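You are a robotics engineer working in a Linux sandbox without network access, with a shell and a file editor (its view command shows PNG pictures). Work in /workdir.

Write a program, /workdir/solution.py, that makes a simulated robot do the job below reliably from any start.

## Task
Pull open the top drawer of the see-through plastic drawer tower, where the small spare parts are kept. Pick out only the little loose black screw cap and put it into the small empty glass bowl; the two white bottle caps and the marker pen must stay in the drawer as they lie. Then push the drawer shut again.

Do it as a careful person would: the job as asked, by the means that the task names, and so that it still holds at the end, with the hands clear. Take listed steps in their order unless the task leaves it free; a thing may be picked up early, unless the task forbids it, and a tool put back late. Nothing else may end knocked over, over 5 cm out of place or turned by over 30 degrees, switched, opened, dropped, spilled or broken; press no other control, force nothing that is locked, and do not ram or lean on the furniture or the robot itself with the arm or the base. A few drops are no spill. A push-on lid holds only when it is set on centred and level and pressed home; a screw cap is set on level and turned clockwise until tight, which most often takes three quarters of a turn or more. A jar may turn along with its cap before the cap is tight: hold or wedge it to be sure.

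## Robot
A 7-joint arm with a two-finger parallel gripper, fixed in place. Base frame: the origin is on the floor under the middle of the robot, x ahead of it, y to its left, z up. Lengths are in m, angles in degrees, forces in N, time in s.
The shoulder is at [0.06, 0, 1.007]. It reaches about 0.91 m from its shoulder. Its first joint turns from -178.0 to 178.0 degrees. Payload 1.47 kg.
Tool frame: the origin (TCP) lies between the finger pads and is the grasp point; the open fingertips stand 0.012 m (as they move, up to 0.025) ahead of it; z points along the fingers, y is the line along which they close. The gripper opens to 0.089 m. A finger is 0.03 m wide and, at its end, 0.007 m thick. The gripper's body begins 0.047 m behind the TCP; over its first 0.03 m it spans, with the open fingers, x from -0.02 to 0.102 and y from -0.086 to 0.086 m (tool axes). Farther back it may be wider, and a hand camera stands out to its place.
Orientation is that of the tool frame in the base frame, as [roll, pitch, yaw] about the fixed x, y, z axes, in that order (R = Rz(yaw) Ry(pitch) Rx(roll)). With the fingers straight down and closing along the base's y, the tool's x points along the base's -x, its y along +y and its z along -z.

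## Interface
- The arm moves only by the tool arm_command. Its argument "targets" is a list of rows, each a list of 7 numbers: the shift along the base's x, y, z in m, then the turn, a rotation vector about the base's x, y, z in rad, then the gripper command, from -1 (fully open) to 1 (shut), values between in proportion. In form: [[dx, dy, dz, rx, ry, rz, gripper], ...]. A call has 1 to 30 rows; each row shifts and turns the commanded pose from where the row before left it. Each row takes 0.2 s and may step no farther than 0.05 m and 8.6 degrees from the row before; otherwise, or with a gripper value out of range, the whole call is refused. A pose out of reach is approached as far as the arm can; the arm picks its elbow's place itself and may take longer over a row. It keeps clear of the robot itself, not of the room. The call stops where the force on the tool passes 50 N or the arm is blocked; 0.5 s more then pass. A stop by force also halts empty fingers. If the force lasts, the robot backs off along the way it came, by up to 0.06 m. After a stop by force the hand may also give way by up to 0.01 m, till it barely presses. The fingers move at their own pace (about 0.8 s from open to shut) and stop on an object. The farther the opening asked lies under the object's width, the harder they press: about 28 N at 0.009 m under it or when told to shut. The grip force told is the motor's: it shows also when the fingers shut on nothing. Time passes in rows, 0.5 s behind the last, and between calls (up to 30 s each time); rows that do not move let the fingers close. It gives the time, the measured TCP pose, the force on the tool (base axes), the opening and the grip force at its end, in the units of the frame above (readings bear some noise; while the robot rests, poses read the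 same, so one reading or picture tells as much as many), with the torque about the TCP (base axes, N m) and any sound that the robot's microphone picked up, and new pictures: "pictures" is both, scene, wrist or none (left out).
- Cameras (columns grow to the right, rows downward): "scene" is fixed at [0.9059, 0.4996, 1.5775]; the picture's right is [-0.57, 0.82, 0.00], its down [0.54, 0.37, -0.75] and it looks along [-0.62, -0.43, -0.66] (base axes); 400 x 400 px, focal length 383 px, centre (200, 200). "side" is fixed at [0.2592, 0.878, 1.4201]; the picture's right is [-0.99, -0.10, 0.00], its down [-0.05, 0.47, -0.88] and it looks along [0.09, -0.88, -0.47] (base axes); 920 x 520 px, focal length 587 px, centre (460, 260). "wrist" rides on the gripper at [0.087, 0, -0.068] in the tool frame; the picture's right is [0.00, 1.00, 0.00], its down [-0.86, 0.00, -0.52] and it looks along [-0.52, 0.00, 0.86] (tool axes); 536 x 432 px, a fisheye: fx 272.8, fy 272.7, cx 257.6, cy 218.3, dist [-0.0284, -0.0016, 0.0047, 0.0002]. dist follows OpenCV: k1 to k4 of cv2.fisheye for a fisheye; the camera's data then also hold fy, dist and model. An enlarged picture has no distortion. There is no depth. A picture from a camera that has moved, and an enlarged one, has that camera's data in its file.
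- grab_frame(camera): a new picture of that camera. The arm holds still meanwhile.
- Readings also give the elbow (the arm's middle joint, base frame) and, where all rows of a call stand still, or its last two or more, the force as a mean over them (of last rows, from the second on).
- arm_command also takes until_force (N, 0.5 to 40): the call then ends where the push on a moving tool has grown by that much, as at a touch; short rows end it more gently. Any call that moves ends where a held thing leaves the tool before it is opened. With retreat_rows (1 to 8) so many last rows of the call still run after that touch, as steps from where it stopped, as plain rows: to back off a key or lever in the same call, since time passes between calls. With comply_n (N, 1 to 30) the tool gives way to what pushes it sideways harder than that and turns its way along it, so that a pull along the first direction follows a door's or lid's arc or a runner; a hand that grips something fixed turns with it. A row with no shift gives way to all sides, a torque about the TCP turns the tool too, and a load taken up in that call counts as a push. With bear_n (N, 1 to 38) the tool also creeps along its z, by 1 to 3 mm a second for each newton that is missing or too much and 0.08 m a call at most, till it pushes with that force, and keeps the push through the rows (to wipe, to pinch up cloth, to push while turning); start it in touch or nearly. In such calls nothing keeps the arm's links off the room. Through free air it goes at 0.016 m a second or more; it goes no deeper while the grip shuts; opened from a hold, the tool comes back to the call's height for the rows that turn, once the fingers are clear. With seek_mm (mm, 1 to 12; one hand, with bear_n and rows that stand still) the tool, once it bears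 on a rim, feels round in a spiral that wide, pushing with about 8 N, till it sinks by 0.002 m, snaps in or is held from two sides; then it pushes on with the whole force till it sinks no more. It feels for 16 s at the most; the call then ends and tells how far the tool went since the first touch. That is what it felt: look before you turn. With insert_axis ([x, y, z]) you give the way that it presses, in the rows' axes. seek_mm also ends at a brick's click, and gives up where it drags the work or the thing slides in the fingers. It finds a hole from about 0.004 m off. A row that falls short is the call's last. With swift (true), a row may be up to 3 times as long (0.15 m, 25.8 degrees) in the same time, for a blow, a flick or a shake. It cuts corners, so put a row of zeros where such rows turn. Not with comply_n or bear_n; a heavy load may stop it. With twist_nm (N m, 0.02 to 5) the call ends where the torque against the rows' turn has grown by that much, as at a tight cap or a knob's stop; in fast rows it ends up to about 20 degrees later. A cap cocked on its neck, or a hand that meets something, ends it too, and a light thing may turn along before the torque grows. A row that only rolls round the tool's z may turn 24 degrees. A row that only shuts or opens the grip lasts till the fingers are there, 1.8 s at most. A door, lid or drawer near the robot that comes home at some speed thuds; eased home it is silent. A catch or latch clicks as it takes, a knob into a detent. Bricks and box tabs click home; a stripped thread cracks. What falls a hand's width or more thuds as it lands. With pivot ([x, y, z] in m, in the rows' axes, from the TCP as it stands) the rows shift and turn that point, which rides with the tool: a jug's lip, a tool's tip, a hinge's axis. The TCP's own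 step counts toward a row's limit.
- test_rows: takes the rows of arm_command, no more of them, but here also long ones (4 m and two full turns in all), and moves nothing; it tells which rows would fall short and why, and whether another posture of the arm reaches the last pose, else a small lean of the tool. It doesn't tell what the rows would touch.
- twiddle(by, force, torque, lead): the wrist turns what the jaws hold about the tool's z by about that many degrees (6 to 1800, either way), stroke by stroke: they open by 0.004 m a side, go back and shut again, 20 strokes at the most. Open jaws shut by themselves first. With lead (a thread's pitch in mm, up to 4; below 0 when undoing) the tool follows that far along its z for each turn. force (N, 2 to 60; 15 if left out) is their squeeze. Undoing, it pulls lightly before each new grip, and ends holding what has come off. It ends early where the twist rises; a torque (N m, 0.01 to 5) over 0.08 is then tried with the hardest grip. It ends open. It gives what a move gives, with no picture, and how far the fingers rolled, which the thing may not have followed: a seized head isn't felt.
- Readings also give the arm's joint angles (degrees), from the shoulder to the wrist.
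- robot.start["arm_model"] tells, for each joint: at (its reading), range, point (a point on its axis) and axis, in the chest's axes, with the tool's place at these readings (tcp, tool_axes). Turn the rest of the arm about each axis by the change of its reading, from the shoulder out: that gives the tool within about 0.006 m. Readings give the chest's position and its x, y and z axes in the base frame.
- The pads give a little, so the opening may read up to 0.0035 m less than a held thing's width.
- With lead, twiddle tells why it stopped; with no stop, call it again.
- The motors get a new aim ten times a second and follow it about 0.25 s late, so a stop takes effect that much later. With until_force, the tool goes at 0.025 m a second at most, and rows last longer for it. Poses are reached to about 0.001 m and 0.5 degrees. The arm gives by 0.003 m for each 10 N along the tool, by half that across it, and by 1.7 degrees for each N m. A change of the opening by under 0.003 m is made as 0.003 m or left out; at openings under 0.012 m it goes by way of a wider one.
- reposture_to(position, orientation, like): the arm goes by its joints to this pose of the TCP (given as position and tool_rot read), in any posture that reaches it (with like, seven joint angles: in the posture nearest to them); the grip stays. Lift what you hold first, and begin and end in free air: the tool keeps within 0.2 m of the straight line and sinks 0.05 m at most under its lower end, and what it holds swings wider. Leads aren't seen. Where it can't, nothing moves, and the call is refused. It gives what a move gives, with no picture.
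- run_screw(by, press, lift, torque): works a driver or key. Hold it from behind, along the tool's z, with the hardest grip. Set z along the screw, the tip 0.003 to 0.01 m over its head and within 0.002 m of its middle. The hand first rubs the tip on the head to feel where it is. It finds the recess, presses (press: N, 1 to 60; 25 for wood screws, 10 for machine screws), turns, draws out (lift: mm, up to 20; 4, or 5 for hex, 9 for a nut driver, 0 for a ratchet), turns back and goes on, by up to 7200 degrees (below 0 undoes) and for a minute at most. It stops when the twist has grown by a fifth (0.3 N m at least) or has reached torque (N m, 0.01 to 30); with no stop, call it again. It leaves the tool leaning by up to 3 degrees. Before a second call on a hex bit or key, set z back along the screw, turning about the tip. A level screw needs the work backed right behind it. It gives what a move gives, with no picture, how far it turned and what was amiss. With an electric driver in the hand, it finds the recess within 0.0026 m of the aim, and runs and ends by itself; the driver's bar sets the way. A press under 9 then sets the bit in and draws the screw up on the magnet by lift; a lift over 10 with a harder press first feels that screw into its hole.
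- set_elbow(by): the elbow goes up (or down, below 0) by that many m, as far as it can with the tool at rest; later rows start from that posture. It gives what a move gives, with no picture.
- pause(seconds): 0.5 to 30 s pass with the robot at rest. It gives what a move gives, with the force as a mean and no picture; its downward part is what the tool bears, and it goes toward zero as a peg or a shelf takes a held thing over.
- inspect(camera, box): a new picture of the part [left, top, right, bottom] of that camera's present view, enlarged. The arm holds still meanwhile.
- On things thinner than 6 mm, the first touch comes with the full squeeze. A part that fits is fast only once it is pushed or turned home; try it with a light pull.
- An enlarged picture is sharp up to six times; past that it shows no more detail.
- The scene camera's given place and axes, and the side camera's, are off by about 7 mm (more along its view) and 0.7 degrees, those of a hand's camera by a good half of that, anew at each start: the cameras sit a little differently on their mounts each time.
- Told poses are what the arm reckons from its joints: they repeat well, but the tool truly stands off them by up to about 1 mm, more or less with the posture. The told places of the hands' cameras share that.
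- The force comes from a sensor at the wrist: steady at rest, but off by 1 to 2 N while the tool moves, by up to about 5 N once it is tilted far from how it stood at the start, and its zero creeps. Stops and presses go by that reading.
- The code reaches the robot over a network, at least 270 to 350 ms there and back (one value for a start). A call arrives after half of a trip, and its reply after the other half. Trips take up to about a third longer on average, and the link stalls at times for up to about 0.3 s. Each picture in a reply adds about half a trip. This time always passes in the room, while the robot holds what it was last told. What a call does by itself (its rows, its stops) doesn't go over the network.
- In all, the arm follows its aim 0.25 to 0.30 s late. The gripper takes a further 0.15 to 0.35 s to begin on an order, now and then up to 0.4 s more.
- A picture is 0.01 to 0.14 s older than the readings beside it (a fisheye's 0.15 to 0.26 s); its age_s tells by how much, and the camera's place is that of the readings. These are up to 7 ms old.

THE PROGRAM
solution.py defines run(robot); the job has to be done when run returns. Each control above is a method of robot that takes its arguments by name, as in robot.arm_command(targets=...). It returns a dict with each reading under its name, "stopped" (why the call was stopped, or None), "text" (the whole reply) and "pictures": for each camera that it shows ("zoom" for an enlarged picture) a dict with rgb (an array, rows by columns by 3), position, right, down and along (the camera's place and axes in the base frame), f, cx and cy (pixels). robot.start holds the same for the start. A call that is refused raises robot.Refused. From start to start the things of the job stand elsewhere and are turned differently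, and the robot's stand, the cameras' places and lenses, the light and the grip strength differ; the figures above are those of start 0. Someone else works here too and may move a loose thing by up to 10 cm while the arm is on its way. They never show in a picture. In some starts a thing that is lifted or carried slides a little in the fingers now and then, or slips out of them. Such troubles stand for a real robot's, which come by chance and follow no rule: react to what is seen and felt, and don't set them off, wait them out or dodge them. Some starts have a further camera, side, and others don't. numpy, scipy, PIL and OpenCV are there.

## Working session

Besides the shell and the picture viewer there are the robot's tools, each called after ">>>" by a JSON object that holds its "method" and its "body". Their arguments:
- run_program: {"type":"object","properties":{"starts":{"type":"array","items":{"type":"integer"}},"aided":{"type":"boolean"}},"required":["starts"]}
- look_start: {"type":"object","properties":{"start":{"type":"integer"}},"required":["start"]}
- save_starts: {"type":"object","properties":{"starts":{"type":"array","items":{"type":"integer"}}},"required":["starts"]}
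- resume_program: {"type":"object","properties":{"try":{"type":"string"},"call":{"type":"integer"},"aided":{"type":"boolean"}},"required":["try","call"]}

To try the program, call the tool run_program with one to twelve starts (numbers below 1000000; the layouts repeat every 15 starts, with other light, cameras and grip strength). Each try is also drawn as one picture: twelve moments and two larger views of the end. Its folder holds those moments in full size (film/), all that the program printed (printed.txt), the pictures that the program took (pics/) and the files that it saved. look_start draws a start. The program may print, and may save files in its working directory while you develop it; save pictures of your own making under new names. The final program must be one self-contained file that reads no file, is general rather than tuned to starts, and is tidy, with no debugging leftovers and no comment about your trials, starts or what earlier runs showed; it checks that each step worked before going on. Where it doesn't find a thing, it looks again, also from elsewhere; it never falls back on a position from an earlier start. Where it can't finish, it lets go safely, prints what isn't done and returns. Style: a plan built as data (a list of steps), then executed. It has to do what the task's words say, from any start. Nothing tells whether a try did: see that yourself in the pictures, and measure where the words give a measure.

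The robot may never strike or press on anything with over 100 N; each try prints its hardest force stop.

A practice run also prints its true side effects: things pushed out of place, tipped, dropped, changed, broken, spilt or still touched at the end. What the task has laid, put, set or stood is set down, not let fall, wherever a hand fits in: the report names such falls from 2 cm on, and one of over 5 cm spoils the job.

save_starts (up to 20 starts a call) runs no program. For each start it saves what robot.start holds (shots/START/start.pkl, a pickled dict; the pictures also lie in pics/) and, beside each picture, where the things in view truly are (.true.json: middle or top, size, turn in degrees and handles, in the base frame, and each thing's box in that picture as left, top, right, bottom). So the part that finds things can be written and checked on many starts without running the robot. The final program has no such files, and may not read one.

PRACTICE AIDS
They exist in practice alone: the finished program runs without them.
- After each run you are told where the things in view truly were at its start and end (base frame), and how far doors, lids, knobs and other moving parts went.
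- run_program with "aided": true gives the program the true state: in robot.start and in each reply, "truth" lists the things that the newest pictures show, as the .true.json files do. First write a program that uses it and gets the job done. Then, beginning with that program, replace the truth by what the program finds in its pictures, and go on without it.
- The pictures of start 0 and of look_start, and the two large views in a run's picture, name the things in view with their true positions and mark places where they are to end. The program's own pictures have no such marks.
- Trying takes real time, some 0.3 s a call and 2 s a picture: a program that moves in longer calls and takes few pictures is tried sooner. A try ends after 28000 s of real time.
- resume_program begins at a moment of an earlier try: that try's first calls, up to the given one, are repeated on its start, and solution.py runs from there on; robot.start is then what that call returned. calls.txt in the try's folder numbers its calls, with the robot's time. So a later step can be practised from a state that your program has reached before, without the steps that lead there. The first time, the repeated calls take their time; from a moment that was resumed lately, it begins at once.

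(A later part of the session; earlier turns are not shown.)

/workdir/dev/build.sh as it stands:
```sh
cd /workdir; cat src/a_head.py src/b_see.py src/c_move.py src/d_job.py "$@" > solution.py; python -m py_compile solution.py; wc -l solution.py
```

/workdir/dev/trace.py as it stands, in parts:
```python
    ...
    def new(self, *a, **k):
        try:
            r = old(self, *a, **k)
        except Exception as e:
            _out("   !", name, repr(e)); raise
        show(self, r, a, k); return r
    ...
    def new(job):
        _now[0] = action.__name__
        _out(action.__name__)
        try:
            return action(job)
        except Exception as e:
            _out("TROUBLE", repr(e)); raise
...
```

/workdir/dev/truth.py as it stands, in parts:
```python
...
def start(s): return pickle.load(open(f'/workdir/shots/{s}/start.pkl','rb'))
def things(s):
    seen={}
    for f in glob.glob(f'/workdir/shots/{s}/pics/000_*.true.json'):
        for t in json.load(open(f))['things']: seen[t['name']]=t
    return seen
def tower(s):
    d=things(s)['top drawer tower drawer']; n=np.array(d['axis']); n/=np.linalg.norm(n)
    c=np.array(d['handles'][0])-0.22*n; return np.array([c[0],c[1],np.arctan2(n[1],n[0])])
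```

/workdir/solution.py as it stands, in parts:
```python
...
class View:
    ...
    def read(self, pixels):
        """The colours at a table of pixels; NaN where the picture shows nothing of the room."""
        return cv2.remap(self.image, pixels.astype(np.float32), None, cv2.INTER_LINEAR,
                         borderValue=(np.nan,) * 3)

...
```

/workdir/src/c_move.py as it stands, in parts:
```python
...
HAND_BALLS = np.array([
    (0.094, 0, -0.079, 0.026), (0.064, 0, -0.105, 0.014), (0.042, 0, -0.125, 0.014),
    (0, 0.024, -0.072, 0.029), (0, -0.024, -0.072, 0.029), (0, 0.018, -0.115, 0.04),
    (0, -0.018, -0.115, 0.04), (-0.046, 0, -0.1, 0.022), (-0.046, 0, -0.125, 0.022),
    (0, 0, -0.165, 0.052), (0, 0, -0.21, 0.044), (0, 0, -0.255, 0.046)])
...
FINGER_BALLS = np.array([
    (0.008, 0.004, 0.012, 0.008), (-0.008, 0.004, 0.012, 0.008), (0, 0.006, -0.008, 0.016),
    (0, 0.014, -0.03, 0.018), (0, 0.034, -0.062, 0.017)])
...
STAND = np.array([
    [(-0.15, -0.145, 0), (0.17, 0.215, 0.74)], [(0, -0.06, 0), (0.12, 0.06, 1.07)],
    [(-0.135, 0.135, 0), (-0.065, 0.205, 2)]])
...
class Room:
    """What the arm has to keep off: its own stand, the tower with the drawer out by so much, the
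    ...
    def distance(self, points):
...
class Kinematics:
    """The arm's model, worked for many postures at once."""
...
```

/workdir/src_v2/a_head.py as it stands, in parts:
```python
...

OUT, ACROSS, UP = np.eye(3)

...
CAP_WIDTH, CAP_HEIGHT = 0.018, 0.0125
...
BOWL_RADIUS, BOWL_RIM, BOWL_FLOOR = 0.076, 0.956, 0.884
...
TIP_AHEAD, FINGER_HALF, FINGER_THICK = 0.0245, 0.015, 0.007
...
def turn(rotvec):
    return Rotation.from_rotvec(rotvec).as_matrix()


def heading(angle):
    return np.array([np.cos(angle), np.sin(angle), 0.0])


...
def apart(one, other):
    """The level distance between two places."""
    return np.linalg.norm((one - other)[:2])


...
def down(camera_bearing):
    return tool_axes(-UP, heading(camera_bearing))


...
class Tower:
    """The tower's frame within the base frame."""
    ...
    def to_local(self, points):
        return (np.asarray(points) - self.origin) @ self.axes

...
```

```bash
cd /workdir; bash dev/build.sh; awk 'length>100{print FILENAME": "FNR": "length}' solution.py; grep -n "[[:space:]]$" solution.py | head; python -m pyflakes solution.py 2>&1 | head; python - <<'E'
import ast,re,collections
src=open('/workdir/solution.py').read(); t=ast.parse(src)
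loads=collections.Counter()
for n in ast.walk(t):
    if isinstance(n,ast.Name) and isinstance(n.ctx,ast.Load): loads[n.id]+=1
    if isinstance(n,ast.Attribute) and isinstance(n.ctx,ast.Load): loads[n.attr]+=1
for n in ast.walk(t):
    names=[]
    if isinstance(n,(ast.FunctionDef,ast.ClassDef)): names=[n.name]
    elif isinstance(n,ast.Name) and isinstance(n.ctx,ast.Store): names=[n.id]
    elif isinstance(n,ast.Attribute) and isinstance(n.ctx,ast.Store): names=[n.attr]
    elif isinstance(n,ast.alias): names=[n.asname or n.name]
    elif isinstance(n,ast.arg): names=[n.arg]
    for x in names:
        if not loads[x] and not x.startswith('_'): print('unused',x,getattr(n,'lineno',''))
print(re.findall(r'open\(|pickle|truth|imwrite|\.save|trial|TODO',src))
E
grep -n "^def run\|^class\|^# ---" solution.py | head -40; sed -n 95,106p solution.py; sed -n 348,358p solution.py; sed -n 668,680p solution.py; tail -c 200 solution.py
```

```text
1136 solution.py
python3.13: No module named pyflakes
unused OUT 14
['open(']
36:class Trouble(Exception):
81:class Tower:
100:# -------------------------------------------------------------------------------------------------
102:# -------------------------------------------------------------------------------------------------
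115:class View:
354:# -------------------------------------------------------------------------------------------------
356:# -------------------------------------------------------------------------------------------------
388:class Room:
426:class Kinematics:
485:class Leg:
524:class Arm:
673:# -------------------------------------------------------------------------------------------------
675:# -------------------------------------------------------------------------------------------------
682:class Job:
1116:def run(robot):

    def poses(self, places, axes):
        return [Pose(self.to_base(place), self.axes @ axes) for place in places]


# -------------------------------------------------------------------------------------------------
# Seeing
# -------------------------------------------------------------------------------------------------

# Corners of what a finger and the gripper's body may hide from the wrist camera, in the tool frame.
# For the finger, y counts from its pad.
FINGER_SHAPE = np.array([(x, y, z) for x in (-0.018, 0.018) for y, z in (
    around = plane(cap[:2] - 0.04, cap[:2] + 0.04, 0.004, cap[2])
    ground = np.nanmedian(view.colours(tower.to_base(around)).mean(-1))
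    difference = np.abs(view.colours(tower.to_base(points)).mean(-1) - ground)
    return np.clip(np.nan_to_num(difference) - 0.1, 0, 0.3).mean(1)


# -------------------------------------------------------------------------------------------------
# Moving the arm
# -------------------------------------------------------------------------------------------------

# Balls (x, y, z, radius) in the tool frame that cover the hand, its camera and the last link.
            poses = self.enter(routes, *terms)
        check(poses is not None, "the arm has no clear way there")
        return poses


# -------------------------------------------------------------------------------------------------
# The job
# -------------------------------------------------------------------------------------------------

FREE_HEIGHT = 1.01                # a height of the tool at which the hand is clear of everything
FIRST_PULL = 0.12                 # how far the drawer is drawn by its handle
HANDLE_OPENING, CAP_OPENING = 0.046, 0.04

.failures:
                give_up(job, PLAN[index:], errors)
                return
            index = actions.index(step.resume)
    print("Done: the cap lies in the bowl and the drawer is shut.")
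```

```bash
cd /workdir; sed -i 's/^OUT, ACROSS, UP = np.eye(3)$/ACROSS, UP = np.array([0.0, 1.0, 0.0]), np.array([0.0, 0.0, 1.0])/' src/a_head.py; bash dev/build.sh; sed -n 12,16p solution.py; grep -n "open(" solution.py; md5sum solution.py
```

```text
1136 solution.py
from scipy.spatial.transform import Rotation

ACROSS, UP = np.array([0.0, 1.0, 0.0]), np.array([0.0, 0.0, 1.0])

# The things of the job (m).
928:def pull_fully_open(job):
834454ed71a1fc6f23d93ad83f649f62  solution.py
```

>>> {"method": "run_program", "body": {"starts": [105,106,107,108,109,110,111,112,113,114,115,116], "aided": false}}

```text
start 105: the program ran to its end; ended at 151 s after 69 calls; force stops 0; side effects: none; picture: runs/017_start105/film.png
truly, at the start (base frame, m): top drawer tower drawer middle [0.633, 0.004, 0.729], slid to 0.0 (shut 0.0, open 0.304); small glass bowl middle [0.609, 0.036, 0.92], turned -110.0 degrees
truly, at the end (base frame, m): top drawer tower drawer middle [0.633, 0.004, 0.729], slid to -0.0 (shut 0.0, open 0.304); vial cap middle [0.609, 0.036, 0.891], turned 94.0 degrees; small glass bowl middle [0.609, 0.036, 0.92], turned -110.0 degrees
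truly, parts that move: top drawer tower drawer slides from 0 (shut) to 304 (open) mm: 0 at the start, 0 to 304.2 on the way, -0 at the end; red dye lid turns from 0 (shut) to 165 (open) degrees: -0 at the start, -0 to -0 on the way, -0 at the end; yellow dye lid turns from 0 (shut) to 165 (open) degrees: -0 at the start, -0 to -0 on the way, -0 at the end; second drawer tower drawer slides from 0 (shut) to 304 (open) mm: 0 at the start, 0 to 0 on the way, 0 at the end
Done: the cap lies in the bowl and the drawer is shut.

start 106: the program ran to its end; ended at 154 s after 71 calls; force stops 0; side effects: none; picture: runs/017_start106/film.png
truly, at the start (base frame, m): top drawer tower drawer middle [0.595, 0.4, 0.729], slid to 0.0 (shut 0.0, open 0.304); small glass bowl middle [0.616, 0.465, 0.92], turned -57.0 degrees
truly, at the end (base frame, m): top drawer tower drawer middle [0.595, 0.4, 0.729], slid to -0.0 (shut 0.0, open 0.304); vial cap middle [0.62, 0.465, 0.891], turned 12.0 degrees; small glass bowl middle [0.616, 0.465, 0.92], turned -57.0 degrees
truly, parts that move: top drawer tower drawer slides from 0 (shut) to 304 (open) mm: 0 at the start, 0 to 304.2 on the way, -0 at the end; red dye lid turns from 0 (shut) to 165 (open) degrees: -0 at the start, -0 to -0 on the way, -0 at the end; yellow dye lid turns from 0 (shut) to 165 (open) degrees: -0 at the start, -0 to -0 on the way, -0 at the end; second drawer tower drawer slides from 0 (shut) to 304 (open) mm: 0 at the start, 0 to 0 on the way, 0 at the end
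Done: the cap lies in the bowl and the drawer is shut.

start 107: the program ran to its end; ended at 150 s after 68 calls; force stops 0; side effects: none; picture: runs/017_start107/film.png
truly, at the start (base frame, m): top drawer tower drawer middle [0.595, 0.4, 0.729], slid to 0.0 (shut 0.0, open 0.304); small glass bowl middle [0.557, 0.279, 0.92], turned -89.0 degrees
truly, at the end (base frame, m): top drawer tower drawer middle [0.595, 0.4, 0.729], slid to -0.0 (shut 0.0, open 0.304); vial cap middle [0.559, 0.28, 0.891], turned 134.0 degrees; small glass bowl middle [0.557, 0.279, 0.92], turned -89.0 degrees
truly, parts that move: top drawer tower drawer slides from 0 (shut) to 304 (open) mm: 0 at the start, 0 to 304.2 on the way, -0 at the end; red dye lid turns from 0 (shut) to 165 (open) degrees: -0 at the start, -0 to -0 on the way, -0 at the end; yellow dye lid turns from 0 (shut) to 165 (open) degrees: -0 at the start, -0 to -0 on the way, -0 at the end; second drawer tower drawer slides from 0 (shut) to 304 (open) mm: 0 at the start, 0 to 0 on the way, 0 at the end
Done: the cap lies in the bowl and the drawer is shut.

start 108: the program ran to its end; ended at 166 s after 74 calls; force stops 0; side effects: none; picture: runs/017_start108/film.png
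truly, at the start (base frame, m): top drawer tower drawer middle [0.595, 0.4, 0.729], slid to 0.0 (shut 0.0, open 0.304); vial cap middle [0.599, 0.449, 0.672], turned 180.0 degrees; small glass bowl middle [0.557, 0.312, 0.92], turned 69.0 degrees
truly, at the end (base frame, m): top drawer tower drawer middle [0.595, 0.4, 0.729], slid to -0.0 (shut 0.0, open 0.304); vial cap middle [0.558, 0.313, 0.891], turned 152.0 degrees; small glass bowl middle [0.557, 0.312, 0.92], turned 69.0 degrees
truly, parts that move: top drawer tower drawer slides from 0 (shut) to 304 (open) mm: 0 at the start, 0 to 304.2 on the way, -0 at the end; red dye lid turns from 0 (shut) to 165 (open) degrees: -0 at the start, -0 to -0 on the way, -0 at the end; yellow dye lid turns from 0 (shut) to 165 (open) degrees: -0 at the start, -0 to -0 on the way, -0 at the end; second drawer tower drawer slides from 0 (shut) to 304 (open) mm: 0 at the start, 0 to 0 on the way, 0 at the end
Done: the cap lies in the bowl and the drawer is shut.

start 109: the program ran to its end; ended at 152 s after 71 calls; force stops 0; side effects: none; picture: runs/017_start109/film.png
truly, at the start (base frame, m): top drawer tower drawer middle [0.703, -0.138, 0.729], slid to 0.0 (shut 0.0, open 0.304); small glass bowl middle [0.782, -0.115, 0.92], turned 177.0 degrees
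truly, at the end (base frame, m): top drawer tower drawer middle [0.703, -0.138, 0.729], slid to -0.0 (shut 0.0, open 0.304); vial cap middle [0.78, -0.112, 0.891], turned 99.0 degrees; small glass bowl middle [0.782, -0.115, 0.92], turned 177.0 degrees
truly, parts that move: top drawer tower drawer slides from 0 (shut) to 304 (open) mm: 0 at the start, 0 to 304.2 on the way, -0 at the end; red dye lid turns from 0 (shut) to 165 (open) degrees: -0 at the start, -0 to -0 on the way, -0 at the end; yellow dye lid turns from 0 (shut) to 165 (open) degrees: -0 at the start, -0 to -0 on the way, -0 at the end; second drawer tower drawer slides from 0 (shut) to 304 (open) mm: 0 at the start, 0 to 0 on the way, 0 at the end
Done: the cap lies in the bowl and the drawer is shut.

start 110: the program ran to its end; ended at 237 s after 75 calls; force stops 0; side effects: none; picture: runs/017_start110/film.png
truly, at the start (base frame, m): top drawer tower drawer middle [0.145, -0.774, 0.729], slid to 0.0 (shut 0.0, open 0.304); small glass bowl middle [0.222, -0.738, 0.92], turned -98.0 degrees
truly, at the end (base frame, m): top drawer tower drawer middle [0.36, -0.559, 0.729], slid to 0.3041 (shut 0.0, open 0.304); vial cap middle [0.326, -0.591, 0.672], turned 69.0 degrees; small glass bowl middle [0.209, -0.837, 0.92], turned -98.0 degrees; red dye lid middle [0.411, -0.565, 0.682], turned to -0.0 degrees (shut 0.0, open 165.0); yellow dye lid middle [0.39, -0.629, 0.682], turned to -0.0 degrees (shut 0.0, open 165.0); bottle cap middle [0.411, -0.565, 0.672], turned 45.0 degrees; bottle cap middle [0.39, -0.629, 0.672], turned 45.0 degrees; marker pen middle [0.242, -0.508, 0.674], turned 45.0 degrees
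truly, parts that move: top drawer tower drawer slides from 0 (shut) to 304 (open) mm: 0 at the start, 0 to 304.2 on the way, 304.1 at the end; red dye lid turns from 0 (shut) to 165 (open) degrees: -0 at the start, -0 to -0 on the way, -0 at the end; second drawer tower drawer slides from 0 (shut) to 304 (open) mm: 0 at the start, 0 to 0 on the way, 0 at the end; yellow dye lid turns from 0 (shut) to 165 (open) degrees: -0 at the start, -0 to -0 on the way, -0 at the end
Could not set the cap down in the bowl: the arm has no clear way there.
Could not set the cap down in the bowl: the arm has no clear way there.
Could not set the cap down in the bowl: the arm has no clear way there.
Could not set the cap down in the bowl: the arm has no clear way there.
Could not set the cap down in the bowl: the arm has no clear way there.
Could not set the cap down in the bowl: the arm has no clear way there.
Could not set the cap down in the bowl: the arm has no clear way there.
Could not set the cap down in the bowl: the arm has no clear way there.
Could not set the cap down in the bowl: the arm has no clear way there.
Not done: set the cap down in the bowl; see that the cap lies in the bowl; push the drawer shut; stand clear with the cap in the bowl.

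start 111: the program ran to its end; ended at 149 s after 68 calls; force stops 0; side effects: none; picture: runs/017_start111/film.png
truly, at the start (base frame, m): top drawer tower drawer middle [0.633, 0.216, 0.729], slid to 0.0 (shut 0.0, open 0.304); small glass bowl middle [0.54, 0.224, 0.92], turned -120.0 degrees
truly, at the end (base frame, m): top drawer tower drawer middle [0.633, 0.216, 0.729], slid to -0.0 (shut 0.0, open 0.304); vial cap middle [0.572, 0.161, 0.894], turned -53.0 degrees; small glass bowl middle [0.578, 0.169, 0.92], turned -120.0 degrees
truly, parts that move: top drawer tower drawer slides from 0 (shut) to 304 (open) mm: 0 at the start, 0 to 304.2 on the way, -0 at the end; red dye lid turns from 0 (shut) to 165 (open) degrees: -0 at the start, -0 to -0 on the way, -0 at the end; yellow dye lid turns from 0 (shut) to 165 (open) degrees: -0 at the start, -0 to -0 on the way, -0 at the end; second drawer tower drawer slides from 0 (shut) to 304 (open) mm: 0 at the start, 0 to 0 on the way, 0 at the end
Could not set the cap down in the bowl: the cap slipped from the fingers.
Done: the cap lies in the bowl and the drawer is shut.

start 112: the program ran to its end; ended at 155 s after 70 calls; force stops 0; side effects: none; picture: runs/017_start112/film.png
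truly, at the start (base frame, m): top drawer tower drawer middle [0.739, -0.102, 0.729], slid to 0.0 (shut 0.0, open 0.304); vial cap middle [0.776, -0.071, 0.672], turned 135.0 degrees; small glass bowl middle [0.765, 0.028, 0.92], turned 117.0 degrees
truly, at the end (base frame, m): top drawer tower drawer middle [0.739, -0.102, 0.729], slid to -0.0 (shut 0.0, open 0.304); vial cap middle [0.765, 0.026, 0.891], turned 3.0 degrees; small glass bowl middle [0.765, 0.028, 0.92], turned 117.0 degrees
truly, parts that move: top drawer tower drawer slides from 0 (shut) to 304 (open) mm: 0 at the start, 0 to 304.2 on the way, -0 at the end; red dye lid turns from 0 (shut) to 165 (open) degrees: -0 at the start, -0 to -0 on the way, -0 at the end; yellow dye lid turns from 0 (shut) to 165 (open) degrees: -0 at the start, -0 to -0 on the way, -0 at the end; second drawer tower drawer slides from 0 (shut) to 304 (open) mm: 0 at the start, 0 to 0 on the way, 0 at the end
Done: the cap lies in the bowl and the drawer is shut.

start 113: the program ran to its end; ended at 159 s after 72 calls; force stops 0; side effects: none; picture: runs/017_start113/film.png
truly, at the start (base frame, m): top drawer tower drawer middle [0.4, -0.595, 0.729], slid to 0.0 (shut 0.0, open 0.304); small glass bowl middle [0.479, -0.644, 0.92], turned 139.0 degrees
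truly, at the end (base frame, m): top drawer tower drawer middle [0.4, -0.595, 0.729], slid to -0.0 (shut 0.0, open 0.304); vial cap middle [0.483, -0.651, 0.891], turned -57.0 degrees; small glass bowl middle [0.479, -0.644, 0.92], turned 139.0 degrees
truly, parts that move: top drawer tower drawer slides from 0 (shut) to 304 (open) mm: 0 at the start, 0 to 304.2 on the way, -0 at the end; red dye lid turns from 0 (shut) to 165 (open) degrees: -0 at the start, -0 to -0 on the way, -0 at the end; second drawer tower drawer slides from 0 (shut) to 304 (open) mm: 0 at the start, 0 to 0 on the way, 0 at the end; yellow dye lid turns from 0 (shut) to 165 (open) degrees: -0 at the start, -0 to -0 on the way, -0 at the end
Done: the cap lies in the bowl and the drawer is shut.

start 114: the program ran to its end; ended at 152 s after 71 calls; force stops 0; side effects: none; picture: runs/017_start114/film.png
truly, at the start (base frame, m): top drawer tower drawer middle [0.633, -0.138, 0.729], slid to 0.0 (shut 0.0, open 0.304); small glass bowl middle [0.692, -0.054, 0.92], turned 22.0 degrees
truly, at the end (base frame, m): top drawer tower drawer middle [0.633, -0.138, 0.729], slid to -0.0 (shut 0.0, open 0.304); vial cap middle [0.692, -0.056, 0.891], turned 111.0 degrees; small glass bowl middle [0.692, -0.054, 0.92], turned 22.0 degrees
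truly, parts that move: top drawer tower drawer slides from 0 (shut) to 304 (open) mm: 0 at the start, 0 to 302.8 on the way, -0 at the end; red dye lid turns from 0 (shut) to 165 (open) degrees: -0 at the start, -0 to -0 on the way, -0 at the end; second drawer tower drawer slides from 0 (shut) to 304 (open) mm: 0 at the start, 0 to 0 on the way, 0 at the end; yellow dye lid turns from 0 (shut) to 165 (open) degrees: -0 at the start, -0 to -0 on the way, -0 at the end
Done: the cap lies in the bowl and the drawer is shut.

start 115: the program ran to its end; ended at 153 s after 71 calls; force stops 0; side effects: none; picture: runs/017_start115/film.png
truly, at the start (base frame, m): top drawer tower drawer middle [0.739, -0.173, 0.729], slid to 0.0 (shut 0.0, open 0.304); small glass bowl middle [0.767, -0.032, 0.92], turned 67.0 degrees
truly, at the end (base frame, m): top drawer tower drawer middle [0.739, -0.173, 0.729], slid to -0.0 (shut 0.0, open 0.304); vial cap middle [0.767, -0.034, 0.891], turned 25.0 degrees; small glass bowl middle [0.767, -0.032, 0.92], turned 67.0 degrees
truly, parts that move: top drawer tower drawer slides from 0 (shut) to 304 (open) mm: 0 at the start, 0 to 304.2 on the way, -0 at the end; red dye lid turns from 0 (shut) to 165 (open) degrees: -0 at the start, -0 to -0 on the way, -0 at the end; yellow dye lid turns from 0 (shut) to 165 (open) degrees: -0 at the start, -0 to -0 on the way, -0 at the end; second drawer tower drawer slides from 0 (shut) to 304 (open) mm: 0 at the start, 0 to 0 on the way, 0 at the end
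Done: the cap lies in the bowl and the drawer is shut.

start 116: the program ran to its end; ended at 151 s after 70 calls; force stops 0; side effects: none; picture: runs/017_start116/film.png
truly, at the start (base frame, m): top drawer tower drawer middle [0.703, -0.138, 0.729], slid to 0.0 (shut 0.0, open 0.304); small glass bowl middle [0.659, -0.212, 0.92], turned 109.0 degrees
truly, at the end (base frame, m): top drawer tower drawer middle [0.703, -0.138, 0.729], slid to -0.0 (shut 0.0, open 0.304); vial cap middle [0.658, -0.208, 0.891], turned 88.0 degrees; small glass bowl middle [0.659, -0.212, 0.92], turned 110.0 degrees
truly, parts that move: top drawer tower drawer slides from 0 (shut) to 304 (open) mm: 0 at the start, 0 to 304.2 on the way, -0 at the end; red dye lid turns from 0 (shut) to 165 (open) degrees: -0 at the start, -0 to -0 on the way, -0 at the end; yellow dye lid turns from 0 (shut) to 165 (open) degrees: -0 at the start, -0 to -0 on the way, -0 at the end; second drawer tower drawer slides from 0 (shut) to 304 (open) mm: 0 at the start, 0 to 0 on the way, 0 at the end
Done: the cap lies in the bowl and the drawer is shut.
```

View /workdir/runs/017_start110/film.png

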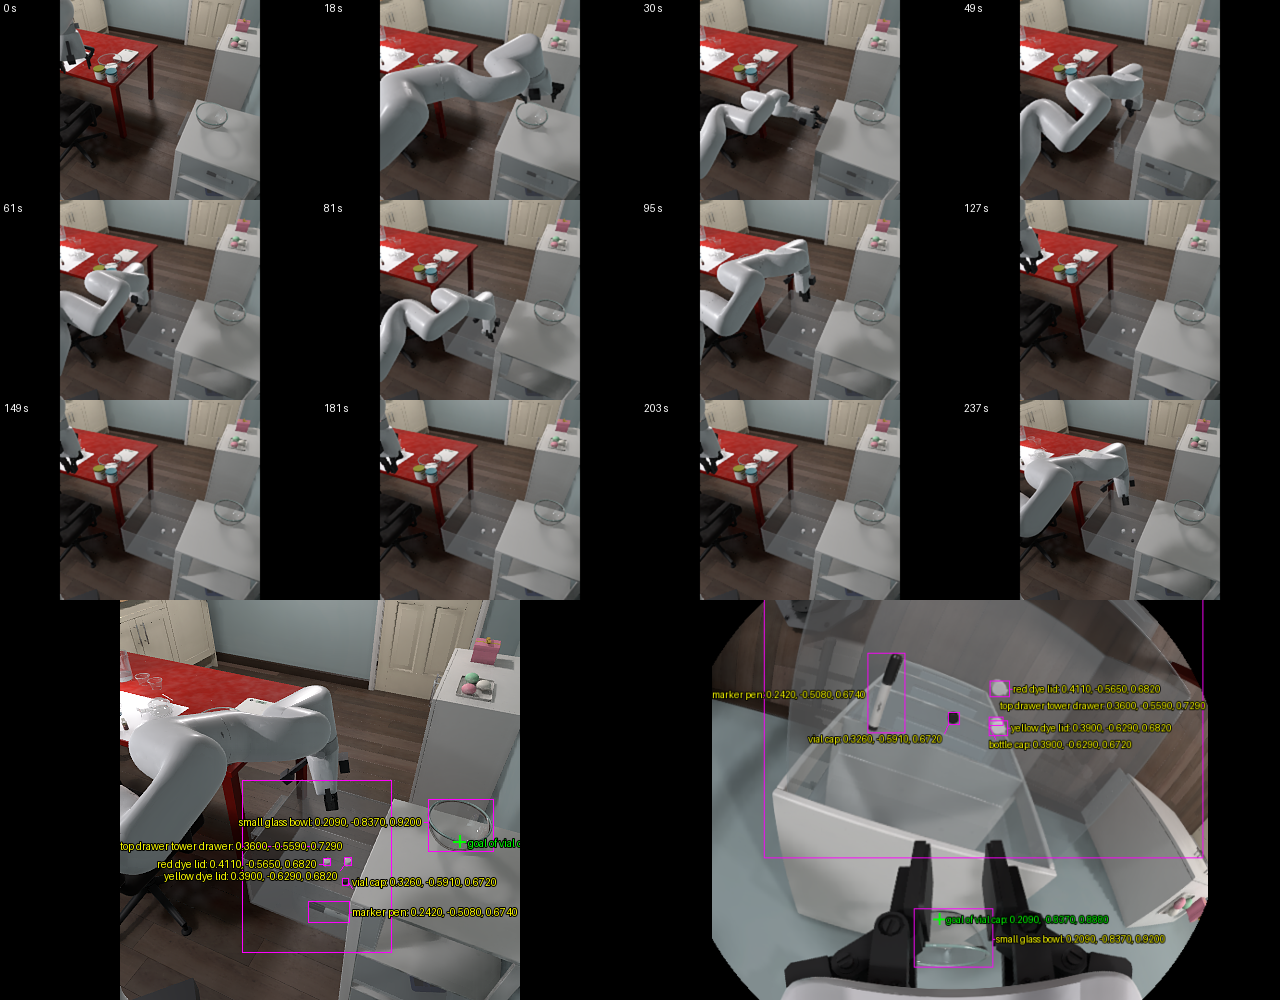

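View /workdir/runs/017_start111/film.png

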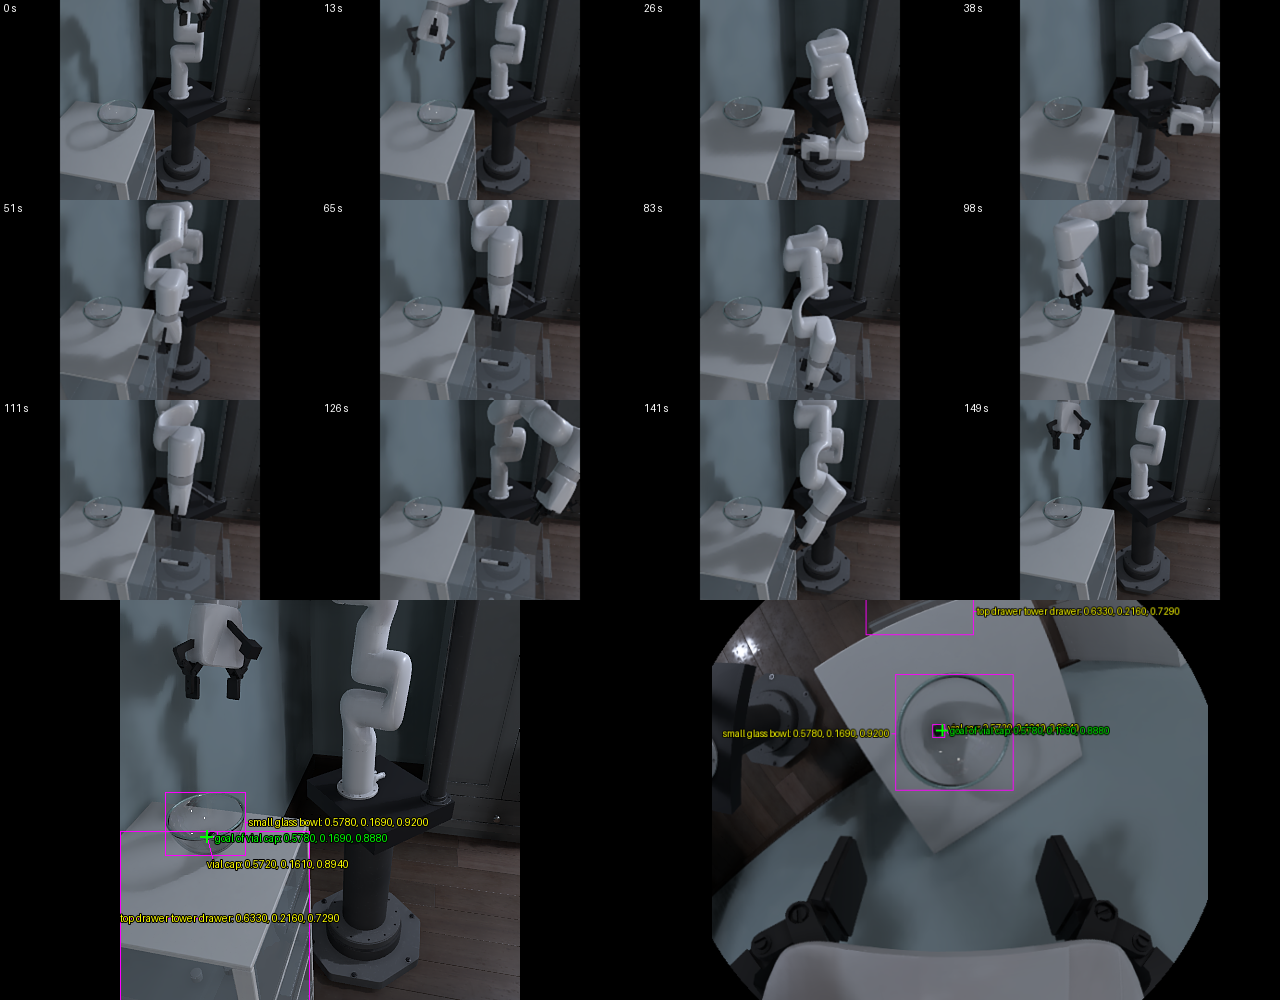

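```bash
cd /workdir; tail -32 runs/017_start111/calls.txt | cut -c1-220; ls runs/017_start111/pics; echo; tail -36 runs/017_start110/calls.txt | cut -c1-200
```

```text
37 78.0 s arm_command
38 81.3 s arm_command
39 83.2 s arm_command
40 84.9 s arm_command
41 85.9 s arm_command
42 89.6 s arm_command
43 93.5 s test_rows
44 98.4 s arm_command
45 98.8 s grab_frame
46 103.1 s test_rows
47 104.9 s arm_command
48 105.3 s test_rows
49 108.0 s arm_command
50 108.4 s grab_frame
51 110.2 s reposture_to
52 110.8 s test_rows
53 114.7 s arm_command
54 115.1 s grab_frame
55 117.4 s arm_command
56 117.8 s grab_frame
57 118.8 s test_rows
58 125.7 s arm_command
59 128.2 s arm_command
60 130.7 s arm_command
61 133.5 s arm_command
62 137.9 s arm_command
63 140.9 s arm_command
64 142.2 s arm_command
65 144.7 s arm_command
66 145.4 s test_rows
67 148.2 s arm_command
68 148.6 s grab_frame
000_scene.json
000_scene.png
000_side.json
000_side.png
000_wrist.json
000_wrist.png
003_wrist.json
003_wrist.png
007_wrist.json
007_wrist.png
010_wrist.json
010_wrist.png
042_wrist.json
042_wrist.png
047_wrist.json
047_wrist.png
060_wrist.json
060_wrist.png
066_wrist.json
066_wrist.png
071_wrist.json
071_wrist.png
074_wrist.json
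074_wrist.png
089_wrist.json
089_wrist.png

40 86.6 s arm_command
41 88.5 s arm_command
42 90.3 s arm_command
43 91.5 s arm_command
44 95.1 s arm_command
45 98.9 s test_rows
46 103.5 s arm_command
47 103.8 s grab_frame
48 108.3 s test_rows
49 115.1 s arm_command
50 118.1 s arm_command
51 127.0 s test_rows
52 128.6 s arm_command
53 137.6 s test_rows
54 139.2 s arm_command
55 148.5 s test_rows
56 150.2 s arm_command
57 159.5 s test_rows
58 161.1 s arm_command
59 170.3 s test_rows
60 172.0 s arm_command
61 181.1 s test_rows
62 182.7 s arm_command
63 191.9 s test_rows
64 193.5 s arm_command
65 202.5 s test_rows
66 204.2 s arm_command
67 213.3 s test_rows
68 219.8 s arm_command
69 221.8 s arm_command
70 228.7 s arm_command
71 230.0 s arm_command
72 231.1 s arm_command
73 232.5 s arm_command
74 233.6 s arm_command
75 237.2 s arm_command
```

```bash
cd /workdir; cat > dev/reach.py <<'E'
import sys
exec(open('/workdir/dev/mock.py').read().split("if __name__")[0])
for L in range(15):
    T=Tower(*truth.tower(L)); b=np.array([v for k,v in truth.things(L).items() if 'glass bowl' in k][0]['centre'])
    best=0
    for a in np.radians(np.arange(0,360,5)):
        for d in (.1,.09,.08,.07,.06,.05):
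            n=b+d*heading(a)
            if np.abs(T.to_local(n)[:2]).max()<.15: best=max(best,apart(n,np.array([.06,0,0])))
    print(L,T.to_local(b)[:2],round(apart(b,np.array([.06,0,0])),3),round(best,3))
k=Kinematics(truth.start(5)); print(k.span,k.shoulder,(k.points[5]-k.tcp)@k.tool, [v for k,v in truth.things(5).items() if 'glass bowl' in k][0])
T=Tower(*truth.tower(5)); print(T.to_local([.209,-.837,0]))
w=(k.points[5]-k.tcp)@k.tool; ax,off=-w[2],np.hypot(*w[:2])
room=Room(Tower(0,0,0),0,np.array([0,0,BOWL_FLOOR]),True); room.boxes=room.boxes[1:2]
STAND[:]+=5
finger=FINGER_BALLS+(0,.013,0,0); hand=np.vstack([HAND_BALLS,finger,finger*(1,-1,1,1)])
for d in (.02,.01,0,-.01,-.02,-.03,-.04):
  ground=max(BOWL_FLOOR,BOWL_RIM-np.sqrt(.073**2-d*d))
  row=[]
  for h in (0,.008,.016,.024,.032,.04):
    best=(0,0,0)
    for tilt in range(10,80,2):
      for side in range(0,360,15):
        axes=turn(-np.radians(tilt)*ACROSS)@down(np.radians(side))
        over=np.abs(axes[2,:2])@(FINGER_HALF,CAP_WIDTH/2+FINGER_THICK)
        tips=np.array([d,0,ground+h])+np.r_[FINGER_HALF*axes[2,0]*axes[:2,0],over]
        low=tips-TIP_AHEAD*axes[:,2]+.008*UP
        gap=min((room.distance(low-s*axes[:,2]+hand[:,:3]@axes.T)-hand[:,3]).min() for s in (0,.02,.04))
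        if gap<0: continue
        t=np.radians(tilt); wx=low[0]-ax*np.sin(t)-off*np.cos(t); wz=low[2]+ax*np.cos(t)-off*np.sin(t)
        r=np.sqrt((k.span*.9955)**2-(wz-1.007)**2)-wx
        best=max(best,(round(r,3),tilt,side))
    row.append(f'{best[0]:.3f}/{best[1]}/{best[2]}')
  print(d,round(ground,3),row)
E
python dev/reach.py
```

```text
0 [ 0.05  -0.006] 0.55 0.65
1 [-0.011 -0.065] 0.725 0.825
2 [0.048 0.121] 0.57 0.67
3 [0.048 0.088] 0.587 0.687
4 [-0.03  -0.071] 0.731 0.831
5 [ 0.091 -0.029] 0.756 0.855
6 [0.081 0.059] 0.53 0.63
7 [ 0.084 -0.111] 0.706 0.796
8 [-0.039 -0.079] 0.768 0.868
9 [ 0.027 -0.101] 0.634 0.731
10 [ 0.09 -0.12] 0.708 0.798
11 [-0.011  0.084] 0.635 0.735
12 [-0.083 -0.084] 0.499 0.599
13 [-0.068 -0.102] 0.734 0.834
14 [-0.039  0.055] 0.673 0.773
0.6488378868626036 [0.06  0.    1.007] [-0.018  0.074 -0.247] {'name': 'small glass bowl', 'centre': [0.222, -0.738, 0.92], 'size': [0.156, 0.156, 0.079], 'yaw': -98.0, 'tilt': 0, 'foot_top_z': [0.88, 0.959], 'box': [71, 163, 141, 220]}
[ 0.011 -0.09   0.   ]
0.02 0.886 ['0.860/44/180', '0.870/48/180', '0.879/52/180', '0.886/56/180', '0.892/60/180', '0.899/66/180']
0.01 0.884 ['0.853/38/180', '0.864/42/180', '0.880/48/180', '0.889/52/180', '0.899/58/180', '0.905/62/345']
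0 0.884 ['0.849/34/180', '0.868/40/180', '0.879/44/180', '0.894/50/180', '0.907/56/345', '0.917/64/180']
-0.01 0.884 ['0.845/30/180', '0.865/36/180', '0.884/42/180', '0.904/50/180', '0.916/56/180', '0.927/64/180']
-0.02 0.886 ['0.847/28/180', '0.868/34/180', '0.887/40/180', '0.898/44/180', '0.914/50/180', '0.929/58/180']
-0.03 0.889 ['0.840/24/180', '0.847/26/180', '0.861/30/180', '0.889/38/180', '0.918/48/180', '0.942/60/180']
-0.04 0.895 ['0.787/10/180', '0.813/16/180', '0.862/28/180', '0.911/42/180', '0.933/50/180', '0.952/60/180']
```

```bash
cd /workdir; ls runs/017_start110/pics runs/017_start110/film; python - <<'E'
from PIL import Image
import glob
f=sorted(glob.glob('/workdir/runs/017_start110/film/*'))
for x in f: print(x,Image.open(x).size)
E
```

```text
runs/017_start110/film:
00_0s.png
01_18s.png
02_30s.png
03_49s.png
04_61s.png
05_81s.png
06_95s.png
07_127s.png
08_149s.png
09_181s.png
10_203s.png
11_237s.png

runs/017_start110/pics:
000_scene.json
000_scene.png
000_side.json
000_side.png
000_wrist.json
000_wrist.png
004_wrist.json
004_wrist.png
007_wrist.json
007_wrist.png
011_wrist.json
011_wrist.png
044_wrist.json
044_wrist.png
050_wrist.json
050_wrist.png
063_wrist.json
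063_wrist.png
/workdir/runs/017_start110/film/00_0s.png (640, 400)
/workdir/runs/017_start110/film/01_18s.png (640, 400)
/workdir/runs/017_start110/film/02_30s.png (640, 400)
/workdir/runs/017_start110/film/03_49s.png (640, 400)
/workdir/runs/017_start110/film/04_61s.png (640, 400)
/workdir/runs/017_start110/film/05_81s.png (640, 400)
/workdir/runs/017_start110/film/06_95s.png (640, 400)
/workdir/runs/017_start110/film/07_127s.png (640, 400)
/workdir/runs/017_start110/film/08_149s.png (640, 400)
/workdir/runs/017_start110/film/09_181s.png (640, 400)
/workdir/runs/017_start110/film/10_203s.png (640, 400)
/workdir/runs/017_start110/film/11_237s.png (640, 400)
```

```bash
cd /workdir; sed -i 's/for side in range(0,360,15):/for side in eval(sys.argv[1]):/; s/^for L in range(15):/for L in range(0):/; s/for d in (.02,.01,0,-.01,-.02,-.03,-.04):/for d in (.01,0,-.01,-.02):/' dev/reach.py; python dev/reach.py "range(-45,46,15)" | tail -4;  python dev/reach.py "[150,165]" | tail -4; python - <<'E'
from PIL import Image
ims=[Image.open(f'/workdir/runs/017_start110/film/{n}.png').convert('RGB') for n in ('06_95s','11_237s')]+[Image.open(f'/workdir/runs/017_start111/film/{n}').convert('RGB') for n in sorted(__import__('os').listdir('/workdir/runs/017_start111/film'))[2:4]]
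W=Image.new('RGB',(1280,800))
for i,m in enumerate(ims): W.paste(m,(640*(i%2),400*(i//2)))
W.save('/tmp/hand.png')
E
```

```text
0.01 0.884 ['0.846/36/0', '0.864/42/0', '0.880/48/0', '0.889/52/0', '0.899/58/0', '0.905/62/15']
0 0.884 ['0.849/34/0', '0.868/40/0', '0.879/44/0', '0.894/50/0', '0.907/56/15', '0.917/64/0']
-0.01 0.884 ['0.845/30/0', '0.865/36/0', '0.884/42/0', '0.904/50/0', '0.916/56/0', '0.927/64/0']
-0.02 0.886 ['0.847/28/0', '0.868/34/0', '0.887/40/0', '0.898/44/0', '0.914/50/0', '0.929/58/0']
0.01 0.884 ['0.825/30/165', '0.845/36/165', '0.864/42/165', '0.885/50/165', '0.897/56/165', '0.905/62/165']
0 0.884 ['0.819/26/165', '0.848/34/165', '0.874/42/165', '0.890/48/165', '0.907/56/165', '0.915/62/165']
-0.01 0.884 ['0.813/22/165', '0.851/32/165', '0.871/38/165', '0.894/46/165', '0.904/50/165', '0.916/56/165']
-0.02 0.886 ['0.822/22/165', '0.846/28/165', '0.852/30/165', '0.873/36/165', '0.898/44/165', '0.918/52/165']
```

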